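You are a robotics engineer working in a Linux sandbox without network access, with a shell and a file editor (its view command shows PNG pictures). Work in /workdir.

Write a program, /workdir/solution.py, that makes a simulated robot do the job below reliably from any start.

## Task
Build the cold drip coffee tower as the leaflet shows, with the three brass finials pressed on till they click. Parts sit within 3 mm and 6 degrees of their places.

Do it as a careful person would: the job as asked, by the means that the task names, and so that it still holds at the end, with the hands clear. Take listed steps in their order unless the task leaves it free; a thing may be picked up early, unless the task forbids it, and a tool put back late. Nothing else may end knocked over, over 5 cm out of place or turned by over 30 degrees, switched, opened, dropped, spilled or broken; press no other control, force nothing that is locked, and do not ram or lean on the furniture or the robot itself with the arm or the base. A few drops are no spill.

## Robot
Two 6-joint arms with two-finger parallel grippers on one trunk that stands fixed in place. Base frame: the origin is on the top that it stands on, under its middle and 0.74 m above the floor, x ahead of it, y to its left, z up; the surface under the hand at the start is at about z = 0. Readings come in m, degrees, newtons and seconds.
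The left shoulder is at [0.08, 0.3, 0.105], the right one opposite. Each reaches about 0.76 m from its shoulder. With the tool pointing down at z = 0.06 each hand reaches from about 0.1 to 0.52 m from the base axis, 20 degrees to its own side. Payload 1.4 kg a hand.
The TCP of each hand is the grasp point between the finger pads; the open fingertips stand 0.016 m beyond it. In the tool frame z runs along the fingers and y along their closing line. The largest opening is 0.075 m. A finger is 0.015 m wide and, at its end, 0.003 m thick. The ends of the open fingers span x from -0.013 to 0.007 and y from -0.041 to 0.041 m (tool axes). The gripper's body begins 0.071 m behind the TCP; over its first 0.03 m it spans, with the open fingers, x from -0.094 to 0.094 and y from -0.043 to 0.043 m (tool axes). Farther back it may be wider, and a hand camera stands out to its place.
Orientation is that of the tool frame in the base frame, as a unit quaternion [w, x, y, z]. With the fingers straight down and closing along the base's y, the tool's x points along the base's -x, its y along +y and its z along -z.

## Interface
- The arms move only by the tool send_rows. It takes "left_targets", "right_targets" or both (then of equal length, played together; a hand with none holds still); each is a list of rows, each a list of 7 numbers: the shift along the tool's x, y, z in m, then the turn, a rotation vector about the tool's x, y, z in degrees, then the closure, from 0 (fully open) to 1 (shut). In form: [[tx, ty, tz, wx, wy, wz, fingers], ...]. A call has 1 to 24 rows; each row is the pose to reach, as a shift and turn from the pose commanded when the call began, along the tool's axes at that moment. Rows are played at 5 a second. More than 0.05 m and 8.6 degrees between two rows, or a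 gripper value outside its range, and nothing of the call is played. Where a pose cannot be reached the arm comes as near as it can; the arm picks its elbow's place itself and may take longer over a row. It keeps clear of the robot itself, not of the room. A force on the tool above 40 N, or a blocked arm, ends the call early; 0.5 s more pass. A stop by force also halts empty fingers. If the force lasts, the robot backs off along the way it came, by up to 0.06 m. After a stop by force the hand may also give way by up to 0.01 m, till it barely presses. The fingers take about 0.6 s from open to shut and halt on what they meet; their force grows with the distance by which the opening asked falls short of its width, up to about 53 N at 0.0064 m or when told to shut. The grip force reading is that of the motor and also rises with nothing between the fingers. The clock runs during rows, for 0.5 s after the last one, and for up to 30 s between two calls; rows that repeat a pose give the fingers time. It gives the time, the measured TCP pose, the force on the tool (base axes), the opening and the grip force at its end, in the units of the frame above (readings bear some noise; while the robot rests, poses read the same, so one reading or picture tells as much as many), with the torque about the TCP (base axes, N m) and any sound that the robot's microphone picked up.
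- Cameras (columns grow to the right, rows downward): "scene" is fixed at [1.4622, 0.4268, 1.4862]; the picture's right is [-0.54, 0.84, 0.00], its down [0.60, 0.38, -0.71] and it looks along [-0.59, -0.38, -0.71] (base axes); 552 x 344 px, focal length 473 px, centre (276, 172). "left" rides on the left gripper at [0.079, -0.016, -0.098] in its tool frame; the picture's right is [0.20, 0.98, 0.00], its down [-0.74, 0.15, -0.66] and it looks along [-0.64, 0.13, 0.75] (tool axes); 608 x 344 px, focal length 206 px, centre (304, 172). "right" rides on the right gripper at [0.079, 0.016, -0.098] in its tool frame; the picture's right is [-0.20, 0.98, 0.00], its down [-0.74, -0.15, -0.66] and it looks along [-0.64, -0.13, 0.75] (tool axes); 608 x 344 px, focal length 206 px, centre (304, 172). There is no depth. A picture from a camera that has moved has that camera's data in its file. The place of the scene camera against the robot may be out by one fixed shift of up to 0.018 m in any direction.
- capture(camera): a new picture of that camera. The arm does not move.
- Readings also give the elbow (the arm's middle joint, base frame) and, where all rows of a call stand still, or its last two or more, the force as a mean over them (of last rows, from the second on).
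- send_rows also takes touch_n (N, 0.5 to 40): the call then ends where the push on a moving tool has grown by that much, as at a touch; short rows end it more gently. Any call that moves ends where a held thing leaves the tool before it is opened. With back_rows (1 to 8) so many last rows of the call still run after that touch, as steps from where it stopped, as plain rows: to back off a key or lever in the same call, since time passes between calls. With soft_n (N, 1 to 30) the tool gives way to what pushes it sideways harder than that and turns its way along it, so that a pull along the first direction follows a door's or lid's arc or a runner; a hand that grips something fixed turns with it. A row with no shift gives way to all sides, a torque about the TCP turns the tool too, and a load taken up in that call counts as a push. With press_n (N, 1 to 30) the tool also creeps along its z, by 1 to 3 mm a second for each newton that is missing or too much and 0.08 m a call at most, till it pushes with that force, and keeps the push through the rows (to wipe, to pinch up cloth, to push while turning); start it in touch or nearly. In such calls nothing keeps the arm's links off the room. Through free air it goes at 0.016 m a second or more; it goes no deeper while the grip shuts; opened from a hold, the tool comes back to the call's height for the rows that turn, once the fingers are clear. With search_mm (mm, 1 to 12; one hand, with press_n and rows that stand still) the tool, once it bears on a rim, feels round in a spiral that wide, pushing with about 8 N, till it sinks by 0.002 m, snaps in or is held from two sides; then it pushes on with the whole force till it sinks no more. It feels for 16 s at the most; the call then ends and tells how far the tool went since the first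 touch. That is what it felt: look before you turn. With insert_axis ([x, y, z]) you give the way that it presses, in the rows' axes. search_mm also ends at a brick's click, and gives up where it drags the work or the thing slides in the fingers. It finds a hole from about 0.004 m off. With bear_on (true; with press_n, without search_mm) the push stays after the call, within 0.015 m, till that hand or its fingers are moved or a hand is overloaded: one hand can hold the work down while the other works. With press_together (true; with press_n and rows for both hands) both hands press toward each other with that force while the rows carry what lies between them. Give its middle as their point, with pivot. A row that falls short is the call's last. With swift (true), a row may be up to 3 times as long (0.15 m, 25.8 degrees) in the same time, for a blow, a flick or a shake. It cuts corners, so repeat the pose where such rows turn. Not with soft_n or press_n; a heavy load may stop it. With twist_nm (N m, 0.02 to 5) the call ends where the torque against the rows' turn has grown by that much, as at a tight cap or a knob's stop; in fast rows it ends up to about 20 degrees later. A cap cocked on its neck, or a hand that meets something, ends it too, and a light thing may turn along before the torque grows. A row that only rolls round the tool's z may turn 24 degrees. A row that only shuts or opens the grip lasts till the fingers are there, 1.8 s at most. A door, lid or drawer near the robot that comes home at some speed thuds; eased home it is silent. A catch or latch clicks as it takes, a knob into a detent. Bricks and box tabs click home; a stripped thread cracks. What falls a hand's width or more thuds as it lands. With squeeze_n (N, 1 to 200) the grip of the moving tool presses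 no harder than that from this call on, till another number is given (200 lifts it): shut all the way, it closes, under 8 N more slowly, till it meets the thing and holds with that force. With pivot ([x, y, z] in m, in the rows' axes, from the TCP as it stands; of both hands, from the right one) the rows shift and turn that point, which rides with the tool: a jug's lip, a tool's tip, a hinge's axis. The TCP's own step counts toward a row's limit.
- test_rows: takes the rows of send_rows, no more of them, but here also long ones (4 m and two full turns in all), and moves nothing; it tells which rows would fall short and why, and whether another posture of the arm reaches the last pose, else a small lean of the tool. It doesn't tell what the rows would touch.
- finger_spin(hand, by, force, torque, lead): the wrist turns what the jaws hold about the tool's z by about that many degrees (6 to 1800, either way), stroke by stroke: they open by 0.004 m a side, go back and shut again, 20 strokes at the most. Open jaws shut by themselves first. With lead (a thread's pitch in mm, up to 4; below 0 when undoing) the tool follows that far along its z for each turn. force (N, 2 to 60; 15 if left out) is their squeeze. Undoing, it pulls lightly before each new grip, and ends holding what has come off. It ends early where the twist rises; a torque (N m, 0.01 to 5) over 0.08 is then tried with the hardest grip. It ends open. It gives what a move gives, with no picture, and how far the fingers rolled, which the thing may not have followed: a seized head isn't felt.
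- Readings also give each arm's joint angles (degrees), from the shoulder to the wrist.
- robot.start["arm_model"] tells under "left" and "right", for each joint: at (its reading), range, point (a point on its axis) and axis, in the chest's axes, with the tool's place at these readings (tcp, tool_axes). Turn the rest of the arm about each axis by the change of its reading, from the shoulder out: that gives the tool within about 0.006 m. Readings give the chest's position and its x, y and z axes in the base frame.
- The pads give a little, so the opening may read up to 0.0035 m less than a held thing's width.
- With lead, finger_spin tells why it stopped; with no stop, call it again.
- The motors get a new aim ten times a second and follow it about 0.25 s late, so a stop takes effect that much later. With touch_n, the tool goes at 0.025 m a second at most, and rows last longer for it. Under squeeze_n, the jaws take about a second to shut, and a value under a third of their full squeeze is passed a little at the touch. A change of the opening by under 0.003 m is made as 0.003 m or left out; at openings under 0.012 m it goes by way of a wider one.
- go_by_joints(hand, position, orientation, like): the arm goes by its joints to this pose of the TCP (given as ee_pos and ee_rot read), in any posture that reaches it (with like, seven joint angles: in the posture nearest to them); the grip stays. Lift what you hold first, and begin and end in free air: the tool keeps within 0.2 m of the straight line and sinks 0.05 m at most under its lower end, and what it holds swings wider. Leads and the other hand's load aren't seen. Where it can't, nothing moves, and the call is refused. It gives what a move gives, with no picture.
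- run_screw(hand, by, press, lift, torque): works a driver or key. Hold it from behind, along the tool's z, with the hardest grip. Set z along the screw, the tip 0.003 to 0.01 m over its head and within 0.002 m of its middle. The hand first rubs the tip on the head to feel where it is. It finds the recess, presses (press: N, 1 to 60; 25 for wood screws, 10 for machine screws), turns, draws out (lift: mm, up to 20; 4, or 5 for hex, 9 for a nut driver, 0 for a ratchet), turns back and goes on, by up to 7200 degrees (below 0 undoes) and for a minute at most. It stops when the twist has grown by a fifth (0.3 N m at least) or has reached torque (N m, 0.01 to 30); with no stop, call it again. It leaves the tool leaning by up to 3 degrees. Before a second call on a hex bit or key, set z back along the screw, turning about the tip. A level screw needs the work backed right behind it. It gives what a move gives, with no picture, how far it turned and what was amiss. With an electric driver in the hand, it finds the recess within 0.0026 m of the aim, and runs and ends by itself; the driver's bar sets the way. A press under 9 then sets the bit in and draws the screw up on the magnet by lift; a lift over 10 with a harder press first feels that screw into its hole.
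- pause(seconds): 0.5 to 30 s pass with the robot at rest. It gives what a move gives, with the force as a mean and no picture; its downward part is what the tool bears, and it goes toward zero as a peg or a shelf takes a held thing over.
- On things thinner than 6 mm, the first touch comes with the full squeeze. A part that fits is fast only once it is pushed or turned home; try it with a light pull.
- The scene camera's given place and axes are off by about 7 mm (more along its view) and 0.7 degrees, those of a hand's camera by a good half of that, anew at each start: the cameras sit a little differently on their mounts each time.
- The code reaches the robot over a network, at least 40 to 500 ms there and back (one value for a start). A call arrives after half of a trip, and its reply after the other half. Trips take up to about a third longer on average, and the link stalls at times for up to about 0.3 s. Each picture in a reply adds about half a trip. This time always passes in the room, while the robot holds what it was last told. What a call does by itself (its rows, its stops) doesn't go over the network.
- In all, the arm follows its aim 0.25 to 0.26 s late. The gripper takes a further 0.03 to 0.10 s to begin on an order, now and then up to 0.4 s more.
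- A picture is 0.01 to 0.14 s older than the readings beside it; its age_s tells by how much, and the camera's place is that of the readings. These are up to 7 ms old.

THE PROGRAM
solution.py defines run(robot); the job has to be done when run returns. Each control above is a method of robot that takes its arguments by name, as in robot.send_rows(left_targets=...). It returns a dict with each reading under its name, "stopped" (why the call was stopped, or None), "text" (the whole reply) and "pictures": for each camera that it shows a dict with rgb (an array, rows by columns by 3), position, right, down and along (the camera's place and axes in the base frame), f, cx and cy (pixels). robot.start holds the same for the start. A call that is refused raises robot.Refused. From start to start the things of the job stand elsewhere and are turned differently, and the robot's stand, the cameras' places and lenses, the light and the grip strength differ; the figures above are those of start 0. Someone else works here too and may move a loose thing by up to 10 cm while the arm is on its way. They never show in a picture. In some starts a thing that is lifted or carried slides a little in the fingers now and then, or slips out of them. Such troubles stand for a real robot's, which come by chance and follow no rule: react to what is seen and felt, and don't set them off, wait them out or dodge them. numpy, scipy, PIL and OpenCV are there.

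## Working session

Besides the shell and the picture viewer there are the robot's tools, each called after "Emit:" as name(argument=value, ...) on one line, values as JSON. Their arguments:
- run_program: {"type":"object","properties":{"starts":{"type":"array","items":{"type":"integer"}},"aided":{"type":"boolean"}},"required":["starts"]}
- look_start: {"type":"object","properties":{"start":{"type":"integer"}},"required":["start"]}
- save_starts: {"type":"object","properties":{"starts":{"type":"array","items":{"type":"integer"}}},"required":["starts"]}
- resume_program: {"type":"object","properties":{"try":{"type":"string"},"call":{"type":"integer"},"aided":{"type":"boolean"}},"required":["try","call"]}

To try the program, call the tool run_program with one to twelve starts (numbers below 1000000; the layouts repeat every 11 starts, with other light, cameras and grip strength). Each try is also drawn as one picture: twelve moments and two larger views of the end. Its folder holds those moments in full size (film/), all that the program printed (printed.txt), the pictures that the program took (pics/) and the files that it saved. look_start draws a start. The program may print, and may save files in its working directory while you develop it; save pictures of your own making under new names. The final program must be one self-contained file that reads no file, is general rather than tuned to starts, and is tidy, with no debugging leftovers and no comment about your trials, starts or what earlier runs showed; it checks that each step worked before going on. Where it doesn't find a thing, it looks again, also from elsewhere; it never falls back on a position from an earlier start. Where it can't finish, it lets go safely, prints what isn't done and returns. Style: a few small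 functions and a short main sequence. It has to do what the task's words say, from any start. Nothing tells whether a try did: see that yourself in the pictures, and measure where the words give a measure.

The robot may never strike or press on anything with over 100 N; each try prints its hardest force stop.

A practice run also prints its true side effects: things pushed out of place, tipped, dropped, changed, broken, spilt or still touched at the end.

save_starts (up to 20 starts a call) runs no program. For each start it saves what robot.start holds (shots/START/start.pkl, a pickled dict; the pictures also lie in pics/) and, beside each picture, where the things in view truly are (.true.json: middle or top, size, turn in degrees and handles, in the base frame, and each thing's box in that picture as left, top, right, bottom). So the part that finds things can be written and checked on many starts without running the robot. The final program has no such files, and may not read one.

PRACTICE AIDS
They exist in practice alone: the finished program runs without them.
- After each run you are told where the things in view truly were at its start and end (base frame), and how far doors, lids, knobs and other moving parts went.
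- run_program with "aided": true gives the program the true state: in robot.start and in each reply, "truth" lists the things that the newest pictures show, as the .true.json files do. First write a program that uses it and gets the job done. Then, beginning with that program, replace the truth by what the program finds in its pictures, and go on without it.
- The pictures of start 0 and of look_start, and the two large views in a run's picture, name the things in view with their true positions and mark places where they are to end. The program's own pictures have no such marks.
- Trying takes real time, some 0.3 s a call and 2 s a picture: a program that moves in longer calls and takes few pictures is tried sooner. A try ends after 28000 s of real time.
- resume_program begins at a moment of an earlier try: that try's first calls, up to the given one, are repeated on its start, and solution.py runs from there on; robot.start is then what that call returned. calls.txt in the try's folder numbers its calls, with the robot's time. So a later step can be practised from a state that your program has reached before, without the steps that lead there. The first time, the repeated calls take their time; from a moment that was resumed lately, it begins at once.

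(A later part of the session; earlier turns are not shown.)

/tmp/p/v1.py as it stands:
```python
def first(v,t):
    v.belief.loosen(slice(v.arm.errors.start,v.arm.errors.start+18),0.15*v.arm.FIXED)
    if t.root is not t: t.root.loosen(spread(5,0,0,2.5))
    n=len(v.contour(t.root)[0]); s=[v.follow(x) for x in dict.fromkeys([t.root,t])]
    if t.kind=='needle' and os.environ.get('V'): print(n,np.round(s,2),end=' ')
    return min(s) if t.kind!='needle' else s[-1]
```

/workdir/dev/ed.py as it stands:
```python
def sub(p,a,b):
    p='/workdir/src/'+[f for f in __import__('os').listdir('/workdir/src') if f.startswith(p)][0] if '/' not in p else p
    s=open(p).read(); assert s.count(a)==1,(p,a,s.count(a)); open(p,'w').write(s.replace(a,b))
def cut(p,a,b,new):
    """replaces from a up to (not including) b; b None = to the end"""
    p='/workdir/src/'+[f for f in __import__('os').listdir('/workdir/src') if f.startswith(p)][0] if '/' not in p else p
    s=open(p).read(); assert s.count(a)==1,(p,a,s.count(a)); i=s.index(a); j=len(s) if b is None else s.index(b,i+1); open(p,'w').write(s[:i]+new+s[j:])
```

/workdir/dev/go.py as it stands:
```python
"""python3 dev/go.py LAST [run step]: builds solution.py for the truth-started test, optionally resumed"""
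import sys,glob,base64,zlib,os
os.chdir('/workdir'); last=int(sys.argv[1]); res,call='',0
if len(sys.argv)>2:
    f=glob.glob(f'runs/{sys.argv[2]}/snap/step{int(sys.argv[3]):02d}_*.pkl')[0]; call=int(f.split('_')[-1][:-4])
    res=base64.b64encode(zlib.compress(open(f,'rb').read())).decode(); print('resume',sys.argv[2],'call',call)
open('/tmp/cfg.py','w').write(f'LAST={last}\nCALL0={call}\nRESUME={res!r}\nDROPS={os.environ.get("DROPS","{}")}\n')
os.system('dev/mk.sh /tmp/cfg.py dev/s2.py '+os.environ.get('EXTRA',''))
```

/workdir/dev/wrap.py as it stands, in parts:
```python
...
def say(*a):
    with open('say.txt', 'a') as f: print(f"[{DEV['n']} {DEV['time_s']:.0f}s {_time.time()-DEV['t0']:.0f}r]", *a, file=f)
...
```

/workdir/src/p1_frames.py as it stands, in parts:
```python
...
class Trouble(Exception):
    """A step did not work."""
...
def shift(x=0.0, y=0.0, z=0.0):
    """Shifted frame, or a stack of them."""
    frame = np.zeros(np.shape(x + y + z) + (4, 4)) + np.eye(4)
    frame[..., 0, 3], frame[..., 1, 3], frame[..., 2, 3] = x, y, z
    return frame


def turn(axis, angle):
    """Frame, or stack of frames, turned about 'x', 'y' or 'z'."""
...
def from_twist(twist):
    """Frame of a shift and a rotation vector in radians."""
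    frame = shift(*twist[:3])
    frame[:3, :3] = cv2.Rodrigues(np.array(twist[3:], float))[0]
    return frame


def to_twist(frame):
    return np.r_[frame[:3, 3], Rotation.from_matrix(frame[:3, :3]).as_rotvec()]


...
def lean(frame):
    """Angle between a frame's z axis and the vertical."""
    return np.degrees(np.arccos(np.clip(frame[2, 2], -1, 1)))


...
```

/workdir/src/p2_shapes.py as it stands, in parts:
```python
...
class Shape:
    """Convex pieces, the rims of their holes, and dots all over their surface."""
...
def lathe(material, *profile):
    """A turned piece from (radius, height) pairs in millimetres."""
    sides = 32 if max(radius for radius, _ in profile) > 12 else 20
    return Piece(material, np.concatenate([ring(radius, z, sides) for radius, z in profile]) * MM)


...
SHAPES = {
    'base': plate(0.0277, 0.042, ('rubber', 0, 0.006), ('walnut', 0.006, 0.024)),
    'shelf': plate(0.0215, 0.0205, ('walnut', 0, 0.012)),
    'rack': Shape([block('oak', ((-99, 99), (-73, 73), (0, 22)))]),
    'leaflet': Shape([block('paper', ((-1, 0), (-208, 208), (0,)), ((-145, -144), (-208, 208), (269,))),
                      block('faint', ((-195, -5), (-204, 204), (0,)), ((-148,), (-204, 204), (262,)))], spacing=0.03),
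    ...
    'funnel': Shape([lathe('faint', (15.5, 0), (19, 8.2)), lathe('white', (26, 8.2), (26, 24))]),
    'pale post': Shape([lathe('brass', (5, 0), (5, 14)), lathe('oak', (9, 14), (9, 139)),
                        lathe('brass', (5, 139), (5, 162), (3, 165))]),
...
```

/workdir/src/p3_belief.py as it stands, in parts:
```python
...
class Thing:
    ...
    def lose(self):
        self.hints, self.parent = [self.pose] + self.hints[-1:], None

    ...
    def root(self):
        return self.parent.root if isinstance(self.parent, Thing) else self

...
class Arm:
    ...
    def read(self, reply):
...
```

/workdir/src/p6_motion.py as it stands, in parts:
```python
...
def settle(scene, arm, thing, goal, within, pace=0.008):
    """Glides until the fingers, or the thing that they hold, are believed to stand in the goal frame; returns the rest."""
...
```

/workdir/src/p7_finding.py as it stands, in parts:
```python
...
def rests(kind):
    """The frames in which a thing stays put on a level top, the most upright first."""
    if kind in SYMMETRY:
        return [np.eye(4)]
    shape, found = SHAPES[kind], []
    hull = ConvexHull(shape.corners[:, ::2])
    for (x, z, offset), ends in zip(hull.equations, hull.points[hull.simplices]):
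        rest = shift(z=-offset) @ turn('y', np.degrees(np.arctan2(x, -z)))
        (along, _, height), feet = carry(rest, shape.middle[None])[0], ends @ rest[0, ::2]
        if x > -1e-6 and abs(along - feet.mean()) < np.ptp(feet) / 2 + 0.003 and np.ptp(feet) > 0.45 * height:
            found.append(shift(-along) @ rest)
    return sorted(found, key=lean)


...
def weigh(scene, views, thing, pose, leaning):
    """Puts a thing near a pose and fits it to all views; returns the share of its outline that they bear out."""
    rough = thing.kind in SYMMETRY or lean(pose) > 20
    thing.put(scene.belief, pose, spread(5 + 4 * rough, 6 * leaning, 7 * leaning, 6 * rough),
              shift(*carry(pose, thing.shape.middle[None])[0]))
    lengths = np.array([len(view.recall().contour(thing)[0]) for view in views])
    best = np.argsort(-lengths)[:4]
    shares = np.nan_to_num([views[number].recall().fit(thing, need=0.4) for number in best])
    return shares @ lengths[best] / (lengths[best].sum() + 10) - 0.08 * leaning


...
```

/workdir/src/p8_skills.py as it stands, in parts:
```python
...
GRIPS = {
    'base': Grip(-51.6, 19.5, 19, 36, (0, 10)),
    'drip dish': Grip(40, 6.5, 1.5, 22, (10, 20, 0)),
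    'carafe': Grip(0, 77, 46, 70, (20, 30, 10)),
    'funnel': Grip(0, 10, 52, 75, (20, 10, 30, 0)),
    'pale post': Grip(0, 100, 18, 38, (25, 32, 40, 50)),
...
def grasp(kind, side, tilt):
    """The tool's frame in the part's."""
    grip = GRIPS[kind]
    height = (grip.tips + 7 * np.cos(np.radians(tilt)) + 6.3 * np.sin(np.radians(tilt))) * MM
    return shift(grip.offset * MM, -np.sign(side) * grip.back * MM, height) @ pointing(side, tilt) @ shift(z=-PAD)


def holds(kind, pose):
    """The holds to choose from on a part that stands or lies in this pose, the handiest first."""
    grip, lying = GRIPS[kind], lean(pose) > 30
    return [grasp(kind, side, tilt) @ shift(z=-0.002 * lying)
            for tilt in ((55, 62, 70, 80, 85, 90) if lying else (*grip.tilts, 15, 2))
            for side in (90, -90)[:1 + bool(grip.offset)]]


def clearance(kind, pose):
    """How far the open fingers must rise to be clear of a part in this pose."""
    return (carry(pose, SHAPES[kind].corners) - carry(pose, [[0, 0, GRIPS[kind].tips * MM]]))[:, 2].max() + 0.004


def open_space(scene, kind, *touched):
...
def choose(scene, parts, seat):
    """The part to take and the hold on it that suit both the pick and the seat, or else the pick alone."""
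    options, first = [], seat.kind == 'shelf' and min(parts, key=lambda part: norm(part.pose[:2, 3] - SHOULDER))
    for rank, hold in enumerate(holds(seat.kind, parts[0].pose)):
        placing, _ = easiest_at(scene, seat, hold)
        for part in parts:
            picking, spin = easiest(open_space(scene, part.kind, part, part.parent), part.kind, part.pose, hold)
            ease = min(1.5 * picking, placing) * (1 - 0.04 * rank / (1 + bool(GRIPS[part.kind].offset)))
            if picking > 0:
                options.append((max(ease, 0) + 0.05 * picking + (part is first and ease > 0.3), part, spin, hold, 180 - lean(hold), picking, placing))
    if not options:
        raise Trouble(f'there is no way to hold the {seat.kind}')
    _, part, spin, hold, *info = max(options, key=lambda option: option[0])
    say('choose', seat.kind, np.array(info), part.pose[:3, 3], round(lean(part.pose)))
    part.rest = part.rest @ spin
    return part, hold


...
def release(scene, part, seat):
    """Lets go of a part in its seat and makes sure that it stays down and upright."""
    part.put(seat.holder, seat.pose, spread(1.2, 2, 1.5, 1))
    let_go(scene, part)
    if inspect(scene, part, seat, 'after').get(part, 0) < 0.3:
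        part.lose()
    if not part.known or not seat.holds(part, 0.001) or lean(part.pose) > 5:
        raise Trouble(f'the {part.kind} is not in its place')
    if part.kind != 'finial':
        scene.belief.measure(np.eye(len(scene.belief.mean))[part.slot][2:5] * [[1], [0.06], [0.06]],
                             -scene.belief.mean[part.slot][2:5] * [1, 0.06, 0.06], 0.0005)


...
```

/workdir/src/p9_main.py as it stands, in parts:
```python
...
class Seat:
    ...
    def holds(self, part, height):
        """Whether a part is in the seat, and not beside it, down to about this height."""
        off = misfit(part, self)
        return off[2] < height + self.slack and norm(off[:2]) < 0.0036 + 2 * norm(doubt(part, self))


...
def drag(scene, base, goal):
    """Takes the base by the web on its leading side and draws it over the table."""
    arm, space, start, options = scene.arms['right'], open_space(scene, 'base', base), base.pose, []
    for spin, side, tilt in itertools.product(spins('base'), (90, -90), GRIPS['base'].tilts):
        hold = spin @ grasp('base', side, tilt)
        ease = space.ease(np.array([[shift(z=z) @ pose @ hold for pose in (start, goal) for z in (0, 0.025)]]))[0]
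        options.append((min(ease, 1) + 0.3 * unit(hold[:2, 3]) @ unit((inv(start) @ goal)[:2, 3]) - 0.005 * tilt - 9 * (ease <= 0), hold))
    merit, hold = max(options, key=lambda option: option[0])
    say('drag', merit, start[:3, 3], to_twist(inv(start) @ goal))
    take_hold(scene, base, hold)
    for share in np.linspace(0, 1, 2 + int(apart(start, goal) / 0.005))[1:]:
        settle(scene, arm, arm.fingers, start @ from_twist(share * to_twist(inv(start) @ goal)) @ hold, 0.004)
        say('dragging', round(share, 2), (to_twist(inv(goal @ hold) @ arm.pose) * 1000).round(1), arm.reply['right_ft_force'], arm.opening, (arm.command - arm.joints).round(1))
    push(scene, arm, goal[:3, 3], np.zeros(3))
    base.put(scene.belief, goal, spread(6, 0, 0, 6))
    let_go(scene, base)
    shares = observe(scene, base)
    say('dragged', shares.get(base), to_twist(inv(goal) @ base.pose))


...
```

```bash
cd /workdir; cp -r src /tmp/src_bak8; grep -n "" runs/029_start42/say.txt | sed -n '/dark post 3/,$p' | cut -c1-220 | head -70; cat dev/mk.sh dev/s2.py
```

```text
182:[504 944s 600r] STEP dark post 3
183:[505 950s 602r] choose dark post [35.      1.0153  1.0273] [ 0.1642 -0.7074  0.0202] 0
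184:[509 960s 605r] pick [1. 1.] [-0.5 -6.  86.9 -1.6  2.2  8.3]
185:[511 963s 606r] pick [0.98 0.93] [ 1.7  2.1 38.5 -1.7  0.2  1.3]
186:[516 971s 608r] closed 0.0163 [-0.2 -0.7 -1.3 -4.9 -1.1 -1. ]
187:[518 973s 610r] lifted 0.0163 0.66 [ -0.9  -0.1   0.7  -3.8 -12.8   4.5]
188:[524 988s 621r] hover [0.77 0.68 0.77 0.88] [-0.6 -1.9 32.2] 0.2 sd [0.3 0.3 0.3] lag [-0.  -0.1 -0.1  0.1  0.1 -0.1]
189:[529 994s 625r] near [0.75 0.68 0.78 0.94] [ 0.1  0.6 17.1] 0.4 sd [0.2 0.3 0.3] lag [-0.2  0.3 -0.6  0.2 -0.1 -0. ]
190:[532 998s 629r] down [0.75 0.73 0.76 0.92] [1.5 0.5 1. ] 0.3 sd [0.2 0.2 0.3] lag [-0.7 -0.1  0.1 -0.4 -0.6 -0.5]
191:[536 1005s 633r] after [0.81 0.91 0.78 0.92] [1.4 0.4 0.3] 0.3 sd [0.2 0.4 0.4] lag [ 0.2  0.3 -0.3  0.1  0.5  0.3]
192:[536 1005s 633r] STEP upper shelf
193:[538 1014s 636r] choose shelf [43.      1.0753  1.0487] [ 0.3032 -0.4766  0.    ] 0
194:[541 1020s 638r] pick [0.78 0.78] [ -6.3  -2.8  31.2 -10.2  -0.3  -0.1]
195:[544 1024s 640r] pick [0.67 0.67] [ 0.2  1.2  9.5  6.6 -0.2  1.8]
196:[546 1027s 641r] closed 0.0359 [ 1.   0.3  0.7  1.9 -4.6  3.1]
197:[548 1029s 643r] lifted 0.0357 0.77 [-0.4 -0.1 -0.   2.2 -4.1  7.2]
198:[548 1029s 643r] FORCED DROP
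199:[550 1033s 644r] TEXT heard: thud
200:[551 1034s 645r] TROUBLE upper shelf forced drop 
201:[564 1060s 658r] find shel:0.99@0.342,-0.502,0.000 L0 shel:0.94@0.337,-0.496,-0.002 L2* shel:0.93@0.358,-0.512,0.000 L0 shel:0.85@0.358,-0.511,0.001 L0* shel:0.53@0.299,-0.307,0.026 L0 shel:0.53@0.304,-0.298,0.154 L2
202:[565 1067s 660r] choose shelf [43.      1.0794  1.0471] [ 0.3519 -0.5096  0.    ] 0
203:[569 1076s 663r] pick [0.77 0.77] [-0.1 -3.7 32.1 -4.4  8.5 -7. ]
204:[571 1078s 664r] pick [0.7 0.7] [-0.2 -1.5  9.2  3.3 -2.7  7.4]
205:[574 1083s 665r] closed 0.0361 [-0.3  0.1 -0.1  1.5  3.7 -5. ]
206:[576 1085s 667r] lifted 0.0361 0.81 [  0.5  -0.3  -0.6  -2.8  -1.5 -13.7]
207:[581 1098s 674r] hover [ nan 0.86 0.94 0.73] [ 1.1  0.4 56.6] 4.4 sd [0.4 0.3 0.2] lag [ 0.  -0.  -0.9 -0.5  0.2 -0.1]
208:[586 1104s 677r] near [0.79 0.8  0.94 0.92] [-0.3  1.6 26.4] 0.2 sd [0.4 0.3 0.2] lag [-0.6 -0.4 -0.3 -0.8 -0.8 -0.9]
209:[591 1109s 684r] slide? [0.18 0.34 0.32 0.22 0.33 0.1  0.3  0.15] -10.6
210:[591 1109s 684r] near [0.85 0.18 0.91 0.2 ] [ 1.7  0.7 26.6] 0.2 sd [1.9 0.3 0.5] lag [-0.4  0.   0.  -0.7 -0.3 -0.5]
211:[594 1114s 691r] slide? [0.26 0.34 0.35 0.23 0.35 0.14 0.29 0.13] -11.9
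212:[594 1114s 691r] TROUBLE upper shelf the shelf has slid in the fingers 
213:[596 1124s 698r] TEXT heard: thud
214:[597 1125s 703r] free place 147 3.019898843915633
215:[607 1146s 713r] laid 0.7446808510638298 [ 0.1907 -0.0694  0.    ] 0.0
216:[607 1146s 713r] TROUBLE upper shelf the shelf needs another hold 
217:[610 1152s 714r] choose shelf [43.      0.9782  1.0482] [ 0.1907 -0.0694  0.    ] 0
218:[613 1155s 716r] pick [0.82 0.82] [  0.9  -1.5  29.9 -11.1  -5.5   6. ]
219:[615 1157s 717r] pick [0.76 0.76] [-0.6 -1.1 10.7  5.5 -0.5 -2.3]
220:[617 1161s 718r] closed 0.0359 [-0.2  1.   0.6  5.  -0.2 -1. ]
221:[619 1163s 720r] lifted 0.0359 0.78 [-1.2 -0.1  0.2 -1.  -1.7  7.2]
222:[624 1178s 728r] hover [ nan 0.84 0.94 0.86] [-1.3  0.6 54.3] 3.3 sd [0.4 0.4 0.3] lag [-0.9 -0.1 -0.4 -0.7 -0.8 -0.8]
223:[627 1181s 731r] near [0.71 0.81 0.89 0.92] [ 1.8  0.1 25. ] 0.1 sd [0.4 0.4 0.2] lag [-0.2 -0.  -0.4 -0.9 -0.2 -0.3]
224:[632 1186s 734r] near [0.77 0.85 0.94 0.93] [-0.7  0.6 24.8] 0.2 sd [0.4 0.3 0.2] lag [ 0.   0.2 -0.3 -0.9 -0.  -0.4]
225:[635 1190s 739r] down [0.68 0.86 0.91 0.89] [-0.9 -0.5  7.6] 0.4 sd [0.4 0.3 0.2] lag [-0.2 -0.  -0.4 -0.9 -0.  -0.5]
226:[638 1193s 744r] down [0.73 0.91 0.91 0.92] [ 0.5  0.4 -0.2] 0.3 sd [0.3 0.3 0.2] lag [-0.3 -0.2  0.  -0.9  0.  -0.3]
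227:[642 1198s 749r] after [ nan 0.34 0.94 0.18] [-0. -0.  0.] 0.0 sd [2.2 1.3 2.1] lag [-0.1  0.3 -0.4  0.5 -0.  -0.3]
228:[642 1198s 749r] STEP finial 1
229:[643 1205s 751r] choose finial [55.      1.0351  1.0044] [ 0.2696 -0.736   0.0215] 1
230:[647 1215s 755r] pick [0.9  0.89] [  0.6  -5.1  40.7 -11.    7.2  20.3]
231:[649 1218s 756r] pick [0.9  0.77] [-1.2  2.7 17.   1.4  4.2 -6.8]
232:[651 1222s 757r] closed 0.0202 [ 0.7  0.2 -0.3  3.9 -1.7 -2.3]
233:[653 1223s 759r] lifted 0.0202 0.88 [-0.6 -0.3 -0.1 -0.4  5.2 -0.8]
234:[659 1240s 768r] hover [0.39 0.81 0.2  0.71] [-4.5 -3.7 25.3] 0.6 sd [2.7 2.4 1.4] lag [-0.3  0.3 -0.5 -0.4 -0.5 -0.2]
235:[664 1245s 771r] near [0.54 0.77 0.17 0.8 ] [0.2 5.8 9.9] 1.9 sd [1.4 0.5 0.3] lag [ 0.1  0.3 -0.6 -0.5  0.3  0.2]
236:[667 1250s 774r] near2 [0.54 0.86 0.44 1.  ] [1.  6.8 9.8] 2.1 sd [1.2 0.4 0.2] lag [ 0.1  0.3 -0.6 -0.5  0.3  0.2]
237:[671 1254s 777r] near [0.49 0.84 0.06 0.87] [-0.   0.3 13. ] 0.6 sd [1.2 0.4 0.2] lag [ 0.2 -0.1 -0.3 -0.4  0.2  0.1]
238:[674 1258s 780r] near2 [0.51 0.93 0.17 0.75] [-0.2 -0.  13. ] 0.7 sd [1.1 0.3 0.2] lag [ 0.2 -0.1 -0.3 -0.4  0.2  0.1]
239:[677 1261s 785r] down [0.42 0.73 0.15 0.64] [1.4 1.8 6.5] 2.0 sd [1.2 0.8 0.5] lag [-0.1  0.2  0.5  0.3 -0.  -0.1]
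240:[688 1280s 796r] near [0.5  0.97 0.43 0.8 ] [-1.  -1.6 13.1] 0.6 sd [1.2 0.4 0.3] lag [-0.1  0.2 -0.7 -0.3 -0.  -0. ]
241:[692 1292s 803r] near2 [0.48 0.85 0.23 0.42] [-0.6 -1.7 13.5] 0.7 sd [1.  0.3 0.2] lag [-0.   0.2 -0.6 -0.2 -0.  -0. ]
242:[695 1296s 807r] down [0.41 0.63 0.09 0.64] [0.8 1.6 6.9] 2.0 sd [1.1 0.9 0.6] lag [-0.4  0.3  0.3  0.5 -0.3 -0.1]
243:[703 1304s 814r] near [0.48 0.87 0.16 0.62] [ 0.1 -2.6 13.8] 0.2 sd [1.  0.3 0.2] lag [-0.1  0.4 -0.8 -0.   0.   0.1]
244:[706 1308s 818r] down [0.41 0.63 0.1  0.8 ] [ 1.9 -0.4  7.3] 1.6 sd [1.1 0.8 0.5] lag [-0.1  0.1  0.4  0.2  0.1 -0. ]
245:[714 1316s 826r] near [0.53 0.79 0.12 0.77] [-1.5 -2.2 15.2] 0.5 sd [1.  0.3 0.2] lag [-0.1  0.1 -0.5 -0.3  0.1  0.1]
246:[719 1321s 829r] near [0.52 0.87 0.08 0.6 ] [-0.5  0.9 11.9] 0.6 sd [0.9 0.3 0.2] lag [-0.4  0.2 -0.5 -0.4 -0.3 -0.5]
247:[722 1323s 831r] near [0.53 0.62 0.1  0.54] [-1.8 -1.  13.9] 0.1 sd [0.9 0.3 0.2] lag [-0.2 -0.  -0.1 -0.6  0.1  0.1]
248:[725 1327s 835r] down [0.39 0.62 0.09 0.7 ] [1.1 1.5 6.7] 1.7 sd [1.  0.9 0.6] lag [-0.   0.1  0.5  0.2  0.4 -0. ]
249:[733 1336s 843r] near [0.6  0.69 0.11 0.62] [-3.9 -1.5 13.4] 0.2 sd [0.9 0.3 0.2] lag [-0.2 -0.1  0.1 -0.7 -0.3 -0. ]
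250:[736 1339s 846r] down [0.45 0.59 0.12 0.45] [-2.5  0.6  6.5] 1.6 sd [1.  0.8 0.5] lag [-0.5  0.4  0.2  0.6 -0.5 -0.2]
251:[742 1346s 853r] near [0.55 0.64 0.12 0.54] [-3.2 -2.9 13.6] 0.4 sd [0.9 0.4 0.2] lag [-0.4  0.1 -0.4 -0.3 -0.4 -0.4]
#!/bin/bash
cd /workdir; cat src/p*.py dev/wrap.py "$@" > solution.py; python3 -m py_compile solution.py
_run,_send=run,send
class _Enough(Exception): pass
def dev_step(scene,i,step):
    snapshot(scene,f"step{i:02d}_{DEV['n']}"); DEV['step']=step.name
    if i>=LAST: raise _Enough()
    say('STEP',step.name)
def send(scene,arm,commands):
    rows=DROPS.get(DEV.get('step'))
    if rows and arm.load and len(commands)>=12:
        del DROPS[DEV['step']]; say('FORCED DROP'); part=arm.load
        _send(scene,arm,commands[:rows]); part.lose(); arm.load=None
        set_jaws(scene,arm,arm.opening+0.008); set_jaws(scene,arm,0); raise Trouble('forced drop')
    return _send(scene,arm,commands)
def run(robot):
    global DROPS
    if isinstance(DROPS,list): DROPS=dict(DROPS[int(robot.start['pictures']['left']['rgb'].sum())%len(DROPS)]); print('drops',list(DROPS))
    robot=_Proxy(robot)
    try:
        if RESUME:
            import base64,zlib; scene=_restore(_pickle.loads(zlib.decompress(base64.b64decode(RESUME))),robot); DEV['n']=CALL0
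            print('undone',assemble(scene))
            for arm in scene.arms.values(): park(scene,arm)
        else: _run(robot)
    except _Enough: print('enough')
    except Exception as e: say(_tb.format_exc()); print('CRASH',repr(e)[:200])
    finally: robot.capture(camera='scene'); finish()
```

```bash
cd /workdir; cat > dev/shares.py <<'EOF'
"""distribution of the best part share by kind and tag"""
import sys,glob,re,numpy as np,collections
D=collections.defaultdict(list)
for pat in sys.argv[1:]:
  for f in sorted(glob.glob(f'/workdir/runs/{pat}*/say.txt')):
    kind=None
    for l in open(f):
        m=re.match(r'\[\d+ \d+s \d+r\] choose (.*?) \[',l)
        if m: kind=m.group(1)
        m=re.match(r'\[(\d+) \d+s \d+r\] (hover|near|down|after) \[(.*?)\]',l)
        if m:
            v=np.array([float(x) for x in m.group(3).split()])
            D[kind,m.group(2)].append((np.nanmax(np.r_[v[1::2],-1]),np.nanmax(np.r_[v[0::2],-1]),f.split('/')[-2]+'@'+m.group(1)))
for k,v in D.items():
    s=sorted(v); h=sorted(x[1] for x in v)
    print(f'{k[0]:16s}{k[1]:6s} n{len(v):4d} part med {np.median([x[0] for x in v]):.2f} low',' '.join(f'{x[0]:.2f}' for x in s[:6]),s[0][2],s[1][2],'| holder low',' '.join(f'{x:.2f}' for x in h[:3]))
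EOF
python3 dev/shares.py 025 026 027 028 029
```

```text
drip dish       hover  n  27 part med 0.86 low 0.77 0.78 0.79 0.79 0.80 0.82 029_start45@62 029_start46@40 | holder low 0.12 0.66 0.69
drip dish       near   n  44 part med 0.81 low 0.35 0.70 0.74 0.74 0.74 0.75 028_start37@114 028_start35@50 | holder low 0.65 0.67 0.67
drip dish       down   n  24 part med 0.80 low 0.71 0.71 0.74 0.74 0.76 0.76 028_start41@79 029_start43@63 | holder low 0.66 0.68 0.70
drip dish       after  n  23 part med 0.85 low 0.75 0.80 0.81 0.81 0.82 0.82 025_start23@94 025_start28@51 | holder low 0.69 0.71 0.73
carafe          hover  n  23 part med 0.76 low 0.53 0.67 0.69 0.72 0.73 0.74 029_start46@90 029_start43@83 | holder low 0.58 0.61 0.63
carafe          near   n  47 part med 0.71 low 0.58 0.63 0.63 0.65 0.66 0.66 029_start46@109 028_start36@102 | holder low 0.40 0.48 0.57
carafe          down   n  24 part med 0.74 low 0.66 0.67 0.67 0.68 0.69 0.72 029_start37@125 029_start40@103 | holder low 0.44 0.62 0.68
carafe          after  n  23 part med 0.84 low 0.64 0.74 0.75 0.77 0.78 0.78 029_start46@126 028_start31@121 | holder low 0.59 0.65 0.65
funnel          hover  n  23 part med 0.86 low 0.77 0.77 0.80 0.81 0.82 0.82 028_start35@114 029_start44@112 | holder low 0.68 0.70 0.71
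funnel          near   n  42 part med 0.85 low 0.66 0.70 0.71 0.72 0.72 0.75 028_start31@144 025_start31@156 | holder low 0.67 0.69 0.70
funnel          down   n  24 part med 0.85 low 0.61 0.75 0.75 0.77 0.78 0.81 028_start35@120 029_start44@123 | holder low 0.63 0.69 0.73
funnel          after  n  23 part med 0.87 low 0.61 0.69 0.70 0.71 0.72 0.73 025_start29@153 029_start37@164 | holder low 0.59 0.65 0.67
pale post       hover  n  66 part med 0.83 low 0.66 0.67 0.68 0.69 0.70 0.71 029_start37@183 029_start45@184 | holder low 0.60 0.61 0.67
pale post       near   n 132 part med 0.84 low 0.55 0.66 0.67 0.68 0.68 0.69 029_start46@181 029_start37@186 | holder low 0.30 0.40 0.45
pale post       down   n  78 part med 0.87 low 0.62 0.63 0.67 0.69 0.73 0.75 029_start37@192 028_start36@217 | holder low 0.66 0.72 0.73
pale post       after  n  61 part med 0.92 low 0.75 0.82 0.84 0.85 0.86 0.87 028_start41@231 028_start35@219 | holder low 0.62 0.71 0.73
shelf           hover  n  35 part med 0.85 low 0.75 0.77 0.79 0.80 0.80 0.80 025_start29@516 028_start34@483 | holder low 0.47 0.60 0.63
shelf           near   n  59 part med 0.80 low 0.20 0.58 0.58 0.59 0.62 0.63 029_start42@591 029_start45@282 | holder low 0.50 0.52 0.57
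shelf           down   n  70 part med 0.83 low 0.67 0.70 0.71 0.71 0.73 0.73 028_start35@245 025_start33@587 | holder low 0.47 0.47 0.57
shelf           after  n  34 part med 0.87 low 0.34 0.76 0.80 0.80 0.81 0.81 029_start42@642 025_start29@301 | holder low 0.48 0.55 0.67
coffee cylinder hover  n  19 part med 0.70 low 0.62 0.66 0.68 0.68 0.68 0.69 025_start33@346 025_start29@317 | holder low 0.67 0.73 0.73
coffee cylinder near   n  33 part med 0.74 low 0.65 0.66 0.66 0.66 0.66 0.67 029_start44@278 025_start28@258 | holder low 0.55 0.55 0.61
coffee cylinder down   n  19 part med 0.81 low 0.70 0.77 0.77 0.78 0.78 0.79 028_start36@303 029_start44@281 | holder low 0.44 0.44 0.48
coffee cylinder after  n  19 part med 0.80 low 0.67 0.71 0.72 0.73 0.74 0.77 029_start45@326 029_start44@285 | holder low 0.53 0.53 0.59
filter          hover  n  19 part med 0.87 low 0.75 0.84 0.84 0.84 0.85 0.85 029_start46@342 029_start45@342 | holder low 0.67 0.71 0.78
filter          near   n  35 part med 0.83 low 0.63 0.65 0.66 0.68 0.74 0.75 028_start31@322 028_start36@335 | holder low 0.69 0.70 0.70
filter          down   n  57 part med 0.92 low 0.57 0.72 0.76 0.79 0.80 0.81 025_start33@395 028_start34@329 | holder low 0.65 0.65 0.67
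filter          after  n  19 part med 0.95 low 0.79 0.83 0.88 0.88 0.89 0.91 028_start27@333 025_start27@358 | holder low 0.69 0.69 0.71
spreader        hover  n  18 part med 0.85 low 0.60 0.63 0.71 0.72 0.76 0.76 025_start32@334 025_start33@417 | holder low 0.71 0.73 0.73
spreader        near   n  26 part med 0.83 low 0.65 0.67 0.68 0.68 0.70 0.70 029_start46@379 025_start29@383 | holder low 0.58 0.64 0.64
spreader        down   n  18 part med 0.88 low 0.78 0.79 0.81 0.82 0.84 0.84 028_start41@362 029_start42@430 | holder low 0.55 0.64 0.68
spreader        after  n  18 part med 0.89 low 0.75 0.80 0.85 0.86 0.86 0.87 028_start34@371 025_start28@343 | holder low 0.62 0.63 0.65
dark post       hover  n  48 part med 0.89 low 0.70 0.71 0.72 0.75 0.76 0.76 028_start31@390 028_start35@363 | holder low 0.59 0.65 0.67
dark post       near   n  80 part med 0.89 low 0.67 0.68 0.70 0.71 0.71 0.72 025_start29@415 025_start25@437 | holder low 0.59 0.63 0.64
dark post       down   n  48 part med 0.94 low 0.72 0.72 0.79 0.80 0.81 0.82 025_start29@418 025_start33@460 | holder low 0.60 0.61 0.61
dark post       after  n  48 part med 0.97 low 0.88 0.88 0.89 0.91 0.91 0.92 025_start31@477 028_start34@467 | holder low 0.54 0.55 0.58
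finial          hover  n  50 part med 0.81 low 0.53 0.54 0.56 0.67 0.68 0.70 029_start42@1974 029_start42@1951 | holder low 0.35 0.37 0.37
finial          near   n 192 part med 0.86 low 0.53 0.55 0.55 0.57 0.60 0.62 025_start28@580 029_start42@1955 | holder low 0.17 0.23 0.23
finial          down   n 111 part med 0.82 low 0.41 0.59 0.60 0.61 0.62 0.64 029_start42@2008 029_start42@736 | holder low 0.20 0.29 0.32
finial          after  n  43 part med 0.89 low 0.25 0.72 0.74 0.77 0.82 0.83 029_start42@2012 025_start23@597 | holder low 0.60 0.69 0.72
globe           hover  n  14 part med 0.67 low 0.55 0.59 0.61 0.62 0.65 0.65 028_start39@657 025_start27@668 | holder low 0.63 0.64 0.67
globe           near   n  34 part med 0.62 low 0.48 0.51 0.52 0.55 0.56 0.56 025_start32@651 025_start33@805 | holder low 0.52 0.53 0.55
globe           down   n  15 part med 0.59 low 0.51 0.54 0.56 0.56 0.59 0.59 028_start36@729 025_start28@630 | holder low 0.21 0.27 0.28
globe           after  n  14 part med 0.72 low 0.61 0.64 0.65 0.68 0.69 0.70 028_start34@690 028_start31@672 | holder low 0.30 0.37 0.41
lid             hover  n  14 part med 0.81 low 0.71 0.72 0.74 0.75 0.78 0.79 025_start33@837 028_start39@687 | holder low 0.68 0.70 0.72
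lid             near   n  29 part med 0.78 low 0.67 0.67 0.71 0.71 0.71 0.72 028_start35@695 028_start35@700 | holder low 0.53 0.62 0.63
lid             down   n  15 part med 0.79 low 0.68 0.74 0.75 0.77 0.77 0.78 028_start41@699 028_start31@721 | holder low 0.52 0.56 0.57
lid             after  n  14 part med 0.93 low 0.85 0.87 0.87 0.87 0.92 0.92 025_start28@662 028_start41@703 | holder low 0.57 0.62 0.67
needle          hover  n  22 part med 0.70 low 0.22 0.28 0.29 0.30 0.32 0.35 025_start27@868 025_start27@830 | holder low 0.05 0.19 0.20
needle          near   n  66 part med 0.81 low 0.58 0.60 0.61 0.64 0.66 0.67 025_start32@745 025_start32@740 | holder low 0.65 0.72 0.73
needle          down   n  70 part med 0.80 low 0.60 0.60 0.66 0.66 0.70 0.71 028_start27@770 025_start32@751 | holder low 0.65 0.73 0.73
needle          after  n  13 part med 0.79 low 0.71 0.71 0.72 0.77 0.78 0.79 028_start36@830 028_start41@749 | holder low 0.83 0.85 0.86
```

```bash
cd /workdir; cat > /tmp/e.py <<'EOF'
exec(open('/workdir/dev/ed.py').read())
sub('p2',"lathe('brass', (5, 0), (5, 14)), lathe('oak', (9, 14)","lathe('oak', (5, 0), (5, 14)), lathe('oak', (9, 14)")
sub('p7',"np.ptp(feet) > 0.45 * height:","np.ptp(feet) > min(0.45 * height, 0.015):")
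sub('p7',"+ 10) - 0.08 * leaning\n","+ 10) - 0.08 * leaning - 0.15 * (lean(pose) > 150)\n")
cut('p8','def holds(kind, pose):','def clearance','''def holds(kind, pose):
    """The holds to choose from on a part that stands or lies in this pose, the handiest first.

    On a fallen part the last ones have the hand the other way round, and serve only to lay it down better.
    """
    grip, sides = GRIPS[kind], (90, -90)[:1 + bool(GRIPS[kind].offset)]
    if lean(pose) < 30:
        return [grasp(kind, side, tilt) for tilt in (*grip.tilts, 15, 2) for side in sides]
    return [grasp(kind, side, tilt) @ shift(z=-0.002) @ turn('z', roll) for side in sides
            for roll, tilts in ((0, (55, 62, 70, 80, 85, 90)), (180, (90, 130, 140))) for tilt in tilts]


''')
sub('p8',"""    if not options:
        raise Trouble(f'there is no way to hold the {seat.kind}')""","""    if not options:
        parts[0].root.lose()
        raise Trouble(f'there is no way to hold the {seat.kind}')""")
sub('p9',"settle(scene, arm, arm.fingers, start @ from_twist(share * to_twist(inv(start) @ goal)) @ hold, 0.004)",
 "settle(scene, arm, arm.fingers, start @ from_twist(share * to_twist(inv(start) @ goal)) @ shift(z=0.003) @ hold, 0.004)")
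sub('p8',"get(part, 0) < 0.3:\n        part.lose()","get(part, 0) < 0.45:\n        part.lose()")
EOF
python3 /tmp/e.py; python3 dev/go.py 20; cat dev/rep.py; cat dev/lib.py | head -60
```

```text
"""replays the looks from 'lifted' to the first 'down' with the present code: python3 dev/rep.py runs,.. kinds,.. [patch files]"""
exec(open('/workdir/dev/lib.py').read())
import re
SAID=[]
def say(*a): SAID.append(a)
def case(a):
    run,name,c0,tags,patch=a
    if patch: exec(open(patch).read(),globals())
    L,files=load(run); step=[s for s in STEPS if s.name==name][0]
    sc=_restore(pickle.load(open(f'{run}/snap/{c0:03d}_right.pkl','rb'))); R=sc.arms['right']; part=R.load
    part.put(R.fingers,part.pose,spread(1.5,1.5,1.5,1.5),R.pose@shift(z=PAD))
    holder=[t for t in sc.things if t.built==step.on][0]; seat=Seat(holder,step); at=[c0-1]
    def look(scene,arm):
        while True:
            at[0]+=1; n,kw,r=L[at[0]]
            if n=='capture': assert kw['camera']==arm.hand; return View(scene,arm,picture(L,files,at[0]))
            for e in sc.arms.values(): e.read(r)
    globals()['look']=look
    def advance():
        j0={h:a.joints for h,a in sc.arms.items()}
        while L[at[0]+1][0]!='capture':
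            at[0]+=1
            for e in sc.arms.values(): e.read(L[at[0]][2])
        for h,a in sc.arms.items():
            if abs(a.joints-j0[h]).max()>20: sc.belief.loosen(a.errors,0.1*np.r_[a.FIXED,a.PLAY]); sc.belief.loosen(a.stand,spread(1,0.6,0.06,0.03))
    observe(sc,part); shs=[]; SAID.clear()
    for c,tag in tags:
        advance()
        if tag=='hover':
            part.loosen(spread(2.5,2.5,2,2))
            for t in sc.things:
                if t.built: t.loosen(spread(0.3,0.1,0.1,0.2))
        try: inspect(sc,part,seat,tag)
        except Trouble as t: return 'slid',np.zeros(3),run[5:],c,np.ones(4)
    tr=[truth_pose(t) for i in (c-1,c) for t in tlist(L[i][2])]
    def near(t):
        c=[P for k,P in tr if k==t.kind and norm(P[:3,3]-t.pose[:3,3])<0.025]
        return c[0] if c else None
    P,H=near(part),near(holder); sh=np.fmin.reduce([s[1] for s in SAID if s[0]!='slide?'])
    if P is None or H is None: return part.kind,np.full(3,np.nan),run[5:],c,sh
    if holder.kind in SYMMETRY: H=min(H@spins(holder.kind),key=lambda h:norm(h[:3,:3]-holder.pose[:3,:3]))
    true=(P[:3,3]-(H@seat.offset)[:3,3])*1000
    mid=carry(part.pose,np.array([[0,0,part.shape.middle[2]]]))[0]-[0,0,part.shape.middle[2]] if part.kind!='shelf' else part.pose[:3,3]
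    h=np.degrees(np.arctan2(R.pose[1,2],R.pose[0,2]))
    return part.kind,turn('z',-h)[:3,:3]@((mid-seat.pose[:3,3])*1000-true),run[5:],c,sh
if __name__=='__main__':
  import multiprocessing as mp,warnings; warnings.simplefilter('ignore')
  for patch in sys.argv[3:] or ['']:
    cases=[]
    for run in sorted(r for a in sys.argv[1].split(',') for r in glob.glob('runs/'+a+'*')):
        if not os.path.exists(run+'/log.pkl') or run.endswith('022_start27'): continue
        for blk in open(run+'/say.txt').read().split('STEP ')[1:]:
            name=blk.split('\n')[0]
            if not any(k in name for k in sys.argv[2].split(',')): continue
            blk=blk.split('TROUBLE')[0]
            seq=[(int(c),t) for c,t in re.findall(r'\[(\d+) \d+s \d+r\] (lifted|hover2|hover|near2|near|down) ',blk)]; t=[s[1] for s in seq]+['down']
            if 'hover' in t and t.count('lifted')==1: cases.append((run,name,seq[0][0],seq[1:t.index('down')],patch if patch!='-' else ''))
    out=collections.defaultdict(list); t0=time.time()
    with mp.Pool(2) as p:
        for r in p.imap(case,cases):
            out[r[0]].append(r[1:])
            if np.nanmin(r[4][1:])<0.42 or r[0]=='slid': print('  low',r[0],r[2],r[3],r[4],r[1].round(1))
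    print('==',patch,round(time.time()-t0),'s')
    for k,v in out.items():
        E=np.array([x[0] for x in v]); E=E[np.isfinite(E[:,0])]; h=norm(E[:,:2],axis=1); print(f'{k:16s}',len(E),len(v),'share',np.nanmean([x[3] for x in v],0).round(2),*(['mean',E.mean(0).round(1),'sd',E.std(0).round(1),'level rms %.2f max %.1f'%(np.sqrt((h**2).mean()),h.max())] if len(E) else []))
import sys, os, glob, pickle, time
sys.path.insert(0,'/workdir/dev'); os.chdir('/workdir')
for _f in sorted(glob.glob('/workdir/src/p*.py')): exec(compile(open(_f).read(),_f,'exec'))
np.set_printoptions(precision=4,suppress=True,linewidth=200)
from mont import mont
def overlay(view,things,S=2,crop=None,gamma=0.8,marks=True):
    im=cv2.resize((255*(view.picture['rgb']/255.)**gamma).astype(np.uint8),None,fx=S,fy=S,interpolation=cv2.INTER_CUBIC)
    for t in things:
        if not t.parent: continue
        P,uv,n,m,room=view.contour(t)
        if not len(P): continue
        off,b=view.edges(uv,n,m,room,1.5)
        for p,o,bb in zip(uv,off,b):
            c=(0,255,0) if abs(o)<0.8 and bb>0.35 else (255,0,0)
            cv2.circle(im,tuple((((p+0.5)*S-0.5)*16).astype(int).tolist()),int(16*(0.6 if S<3 else 1)),c,-1,cv2.LINE_AA,4)
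    if crop is not None: x0,y0,x1,y1=[int(v*S) for v in crop]; im=im[max(y0,0):y1,max(x0,0):x1]
    return im
KIND={'tower base':'base','tower shelf':'shelf','drip dish':'drip dish','small carafe':'carafe','white funnel':'funnel','pale post':'pale post','dark post':'dark post','coffee cylinder':'coffee cylinder','steel filter':'filter','red spreader':'spreader','water globe':'globe','globe lid':'lid','drip needle':'needle','brass finial':'finial'}
def truth_pose(t):
    k=KIND.get(t['name'])
    if k is None: return None,None
    c=np.array(t['centre']); T=shift(c[0],c[1],t['foot_top_z'][0])
    if k in('base','shelf'): T=T@turn('z',t['yaw']+90)@shift(x=-0.01675)
    return k,T
def tlist(r):
    T=r['truth']; return T['things'] if isinstance(T,dict) else T
def replay(run):
    """yields (index, merged reply, hand, picture) for captures; calls on_read for moves"""
    L=pickle.load(open(run+'/log.pkl','rb')); return L
exec(open('/workdir/dev/wrap.py').read()); look=_look
class Still:
    def __init__(s,start): s.start=start
def load(run):
    L=pickle.load(open(run+'/log.pkl','rb')); files=[f for f in sorted(glob.glob(run+'/pics/*.png'),key=lambda f:int(os.path.basename(f).split('_')[0])) if not os.path.basename(f).startswith('000')]
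    caps=[i for i,l in enumerate(L) if l[0]=='capture']
    assert len(files)>=len(caps),(len(files),len(caps))
    return L,dict(zip(caps,files))
def picture(L,files,i):
    h=L[i][1]['camera']; return dict(L[i][2]['pictures'][h],rgb=cv2.imread(files[i])[...,::-1].copy())
def views(run,scene=None):
    L,files=load(run); sc=scene or Scene(Still(L[0][2]))
    for h,a in sc.arms.items(): View(sc,a,L[0][2]['pictures'][h]).fit(a.fingers)
    yield sc
    for i,(name,kw,r) in enumerate(L):
        if i and 'right_ee_pos' in r:
            for a in sc.arms.values(): a.read(r)
        if name=='capture': yield View(sc,sc.arms[kw['camera']],picture(L,files,i))
def all_truth(run):
    L=pickle.load(open(run+'/log.pkl','rb')); T={}
    for _,_,r in L:
        if r.get('truth'):
            for t in tlist(r): T.setdefault((t['name'],tuple(t['centre'])),t)
    return list(T.values())
_runs={}
def snap(run,i):
    if run not in _runs: _runs[run]=load(run)
    L,files=_runs[run]; h=L[i][1]['camera']; sc=_restore(pickle.load(open(f'{run}/snap/{i:03d}_{h}.pkl','rb')))
    return View(sc,sc.arms[h],picture(L,files,i))

state_of,restored=_state,_restore
```

```bash
cd /workdir; export OMP_NUM_THREADS=1 OPENBLAS_NUM_THREADS=1; (for a in "37 274" "38 259" "40 171" "43 179"; do set -- $a; python3 dev/refind.py 029_start$1 $2 | cut -c1-260; done) > /tmp/a.txt 2>&1 &
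(for a in "44 367" "45 395" "46 418"; do set -- $a; python3 dev/refind.py 029_start$1 $2 | cut -c1-260; done) > /tmp/b.txt 2>&1; wait; cat /tmp/a.txt /tmp/b.txt
cat > /tmp/brass.py <<'EOF'
SHAPES['pale post']=Shape([lathe('brass', (5, 0), (5, 14)), lathe('oak', (9, 14), (9, 139)), lathe('brass', (5, 139), (5, 162), (3, 165))])
EOF
timeout 400 python3 dev/rep.py 028 "pale post" - /tmp/brass.py
```

```text
find pale:0.90@0.383,-0.591,0.021 L90 pale:0.88@0.382,-0.594,0.009 L90 pale:0.83@0.383,-0.591,0.013 L90* pale:0.81@0.383,-0.596,0.010 L92* pale:0.71@0.293,-0.487,0.010 L88* pale:0.66@0.276,-0.619,0.031 L90 pale:0.65@0.299,-0.490,0.021 L90 pale:0.63@0.295,-0.51
runs/029_start37 274 pale post True [ 0.3813 -0.5921  0.009 ] 90 6 s; truth [(array([ 0.325, -0.533, -0.004]), 90)]
find pale:0.89@0.228,-0.567,0.009 L90 pale:0.82@0.227,-0.566,0.015 L89* pale:0.78@0.110,-0.475,0.021 L90 pale:0.69@0.110,-0.476,0.020 L91* pale:0.60@0.199,-0.577,0.031 L90 pale:0.59@0.175,-0.395,0.009 L90 pale:0.54@0.195,-0.732,0.011 L80* pale:0.51@0.146,-0.51
runs/029_start38 259 pale post True [ 0.227  -0.5641  0.0168] 89 6 s; truth [(array([ 0.156, -0.512,  0.01 ]), 90)]
find pale:0.93@0.349,-0.415,0.021 L90 pale:0.85@0.349,-0.414,0.020 L90* pale:0.84@0.330,-0.402,0.009 L90 pale:0.79@0.325,-0.398,0.009 L87* pale:0.66@0.313,-0.564,0.007 L1 pale:0.59@0.309,-0.577,0.005 L8* pale:0.50@0.494,-0.426,0.021 L90 pale:0.46@0.296,-0.555,
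runs/029_start40 171 pale post True [ 0.3454 -0.4125  0.021 ] 90 7 s; truth [(array([ 0.272, -0.368,  0.008]), 90)]
find pale:0.82@0.378,-0.551,0.009 L90 pale:0.74@0.380,-0.553,0.003 L88* pale:0.59@0.378,-0.605,0.009 L90 pale:0.58@0.378,-0.599,-0.004 L91* pale:0.57@0.285,-0.567,0.033 L92* pale:0.56@0.452,-0.409,0.021 L90 pale:0.48@0.307,-0.643,0.031 L90 pale:0.48@0.371,-0.6
runs/029_start43 179 pale post True [ 0.3808 -0.5516  0.009 ] 90 7 s; truth [(array([ 0.362, -0.632, -0.003]), 90)]
find dark:0.67@0.188,-0.563,0.009 L90 dark:0.63@0.262,-0.581,0.015 L95* dark:0.60@0.232,-0.576,0.009 L90 dark:0.58@0.187,-0.561,0.012 L90* dark:0.56@0.250,-0.649,0.015 L2* dark:0.54@0.262,-0.583,0.009 L90 dark:0.49@0.232,-0.577,0.008 L90* dark:0.41@0.314,-0.54
runs/029_start44 367 dark post True [ 0.1911 -0.5635  0.009 ] 90 5 s; truth []
find spre:0.86@0.311,-0.031,0.000 L0 spre:0.77@0.273,-0.046,0.000 L0 spre:0.76@0.309,-0.033,-0.009 L2* spre:0.74@0.292,-0.037,0.000 L0 spre:0.71@0.299,-0.028,0.019 L180 spre:0.70@0.290,-0.040,-0.007 L10* spre:0.68@0.296,-0.034,0.019 L180 spre:0.65@0.281,-0.040
runs/029_start45 395 spreader True [ 0.3096 -0.0282  0.    ] 0 12 s; truth [(array([ 0.283, -0.035,  0.   ]), 0)]
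find dark:0.74@0.093,-0.631,0.009 L90 dark:0.63@0.093,-0.631,0.009 L90* dark:0.51@0.277,-0.622,0.000 L0 dark:0.50@0.277,-0.617,0.022 L0 dark:0.49@0.132,-0.766,0.022 L0 dark:0.48@0.278,-0.621,0.010 L1* dark:0.45@0.277,-0.622,-0.002 L0* dark:0.45@0.128,-0.621,0.
runs/029_start46 418 dark post True [ 0.0931 -0.6311  0.009 ] 90 6 s; truth [(array([ 0.142, -0.689,  0.022]), 0)]
== - 30 s
pale post        21 21 share [0.82 0.56 0.81 0.76] mean [-0.4  0.6 -1.3] sd [1.  1.  0.7] level rms 1.56 max 2.7
  low pale post 028_start35 155 [0.96 0.41 0.77 0.68] [-1.4  2.3 -2.4]
== /tmp/brass.py 29 s
pale post        21 21 share [0.82 0.56 0.82 0.76] mean [-0.4  0.6 -1.4] sd [1.  0.9 0.7] level rms 1.53 max 2.8
```

```bash
cd /workdir; export OMP_NUM_THREADS=1 OPENBLAS_NUM_THREADS=1; python3 dev/refind.py 029_start46 418 | cut -c1-460; cp v/a.png v/b.png;  python3 dev/refind.py 029_start44 367 | cut -c1-460; grep -n -B3 -A6 "FORCED" runs/029_start44/say.txt runs/029_start46/say.txt | cut -c1-250 | tail -42
```

```text
find dark:0.74@0.093,-0.631,0.009 L90 dark:0.63@0.093,-0.631,0.009 L90* dark:0.51@0.277,-0.622,0.000 L0 dark:0.50@0.277,-0.617,0.022 L0 dark:0.49@0.132,-0.766,0.022 L0 dark:0.48@0.278,-0.621,0.010 L1* dark:0.45@0.277,-0.622,-0.002 L0* dark:0.45@0.128,-0.621,0.009 L90
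runs/029_start46 418 dark post True [ 0.0931 -0.6311  0.009 ] 90 6 s; truth [(array([ 0.142, -0.689,  0.022]), 0)]
find dark:0.67@0.188,-0.563,0.009 L90 dark:0.63@0.262,-0.581,0.015 L95* dark:0.60@0.232,-0.576,0.009 L90 dark:0.58@0.187,-0.561,0.012 L90* dark:0.56@0.250,-0.649,0.015 L2* dark:0.54@0.262,-0.583,0.009 L90 dark:0.49@0.232,-0.577,0.008 L90* dark:0.41@0.314,-0.545,0.000 L0
runs/029_start44 367 dark post True [ 0.1911 -0.5635  0.009 ] 90 5 s; truth []
runs/029_start44/say.txt-136-[347 511s 387r] pick [0.99 0.63] [ 0.7  0.2 38.  -6.7  5.3 -5.1]
runs/029_start44/say.txt-137-[350 515s 389r] closed 0.0168 [ 1.1  1.1  1.6  9.3 -2.6 -0.4]
runs/029_start44/say.txt-138-[352 517s 390r] lifted 0.0168 0.6 [ -0.1   0.1   1.7   6.1 -26.8  -6.3]
runs/029_start44/say.txt:139:[352 517s 392r] FORCED DROP
runs/029_start44/say.txt-140-[354 521s 394r] TEXT heard: thud
runs/029_start44/say.txt-141-[355 522s 394r] TROUBLE dark post 1 forced drop 
runs/029_start44/say.txt-142-[367 543s 407r] find dark:0.65@0.322,-0.597,0.009 L90 dark:0.58@0.323,-0.596,0.012 L91* dark:0.50@0.375,-0.606,0.009 L90 dark:0.44@0.374,-0.607,0.011 L92* dark:0.30@0.235,-0.567,0.031 L90 dark:0.29@0.197,-0.554,0.031 L90 
runs/029_start44/say.txt-143-[368 548s 408r] TROUBLE dark post 1 there is no way to hold the dark post 
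runs/029_start44/say.txt-144-[371 551s 409r] TROUBLE dark post 1 there is no way to hold the dark post 
runs/029_start44/say.txt-145-[374 554s 410r] TROUBLE dark post 1 there is no way to hold the dark post 
--
runs/029_start46/say.txt-20-[57 129s 140r] pick [0.74 0.74] [-0.9 -1.4 11.2 -1.3  1.9 -5.5]
runs/029_start46/say.txt-21-[59 132s 141r] closed 0.0451 [-0.7  1.3 -0.7  3.8 -1.7  7.6]
runs/029_start46/say.txt-22-[61 134s 142r] lifted 0.0451 0.63 [ -0.2   0.3   0.5   8.7 -15.   -8.7]
runs/029_start46/say.txt:23:[61 134s 143r] FORCED DROP
runs/029_start46/say.txt-24-[64 138s 144r] TROUBLE carafe forced drop 
runs/029_start46/say.txt-25-[76 155s 163r] find cara:0.71@0.432,-0.200,0.035 L90 cara:0.68@0.422,-0.211,0.035 L90 cara:0.64@0.429,-0.204,0.032 L91* cara:0.61@0.432,-0.200,0.032 L89* cara:0.56@0.421,-0.210,0.030 L91* cara:0.51@0.459,-0.172,0.000 L0 ca
runs/029_start46/say.txt-26-[77 164s 165r] choose carafe [85.      0.5932  0.2252] [ 0.4344 -0.1972  0.035 ] 90
runs/029_start46/say.txt-27-[80 169s 167r] pick [0.63 0.63] [ 20.2 -38.8   0.2  81.   42.   -6.9]
runs/029_start46/say.txt-28-[82 171s 168r] pick [0.69 0.69] [  9.3 -11.7   1.6  39.5  21.4  -2.7]
runs/029_start46/say.txt-29-[84 173s 169r] closed 0.0437 [ 1.  -0.2  1.1  0.4 -5.2 -4.9]
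--
runs/029_start46/say.txt-145-[399 623s 469r] pick [1.   0.91] [ 1.6  1.7 38.3 -2.6 -4.4 -6. ]
runs/029_start46/say.txt-146-[401 626s 470r] closed 0.0168 [ 0.1 -0.2  0.  -1.3 -1.3  2.5]
runs/029_start46/say.txt-147-[403 628s 472r] lifted 0.0168 0.51 [-0.1  1.5  1.8 13.4 -3.4 -9.4]
runs/029_start46/say.txt:148:[403 628s 472r] FORCED DROP
runs/029_start46/say.txt-149-[406 633s 474r] TROUBLE dark post 1 forced drop 
runs/029_start46/say.txt-150-[418 648s 485r] find dark:0.50@0.063,-0.639,0.009 L90 dark:0.42@0.063,-0.639,0.009 L90* dark:0.31@0.245,-0.582,0.031 L90 dark:0.25@0.249,-0.579,0.026 L85* dark:0.24@0.307,-0.484,0.021 L90 dark:0.21@0.237,-0.661,0.020 L1 d
runs/029_start46/say.txt-151-[419 653s 486r] TROUBLE dark post 1 there is no way to hold the dark post 
runs/029_start46/say.txt-152-[422 656s 487r] TROUBLE dark post 1 there is no way to hold the dark post 
runs/029_start46/say.txt-153-[425 660s 489r] TROUBLE dark post 1 there is no way to hold the dark post 
runs/029_start46/say.txt-154-[428 664s 490r] TROUBLE dark post 1 there is no way to hold the dark post 
```

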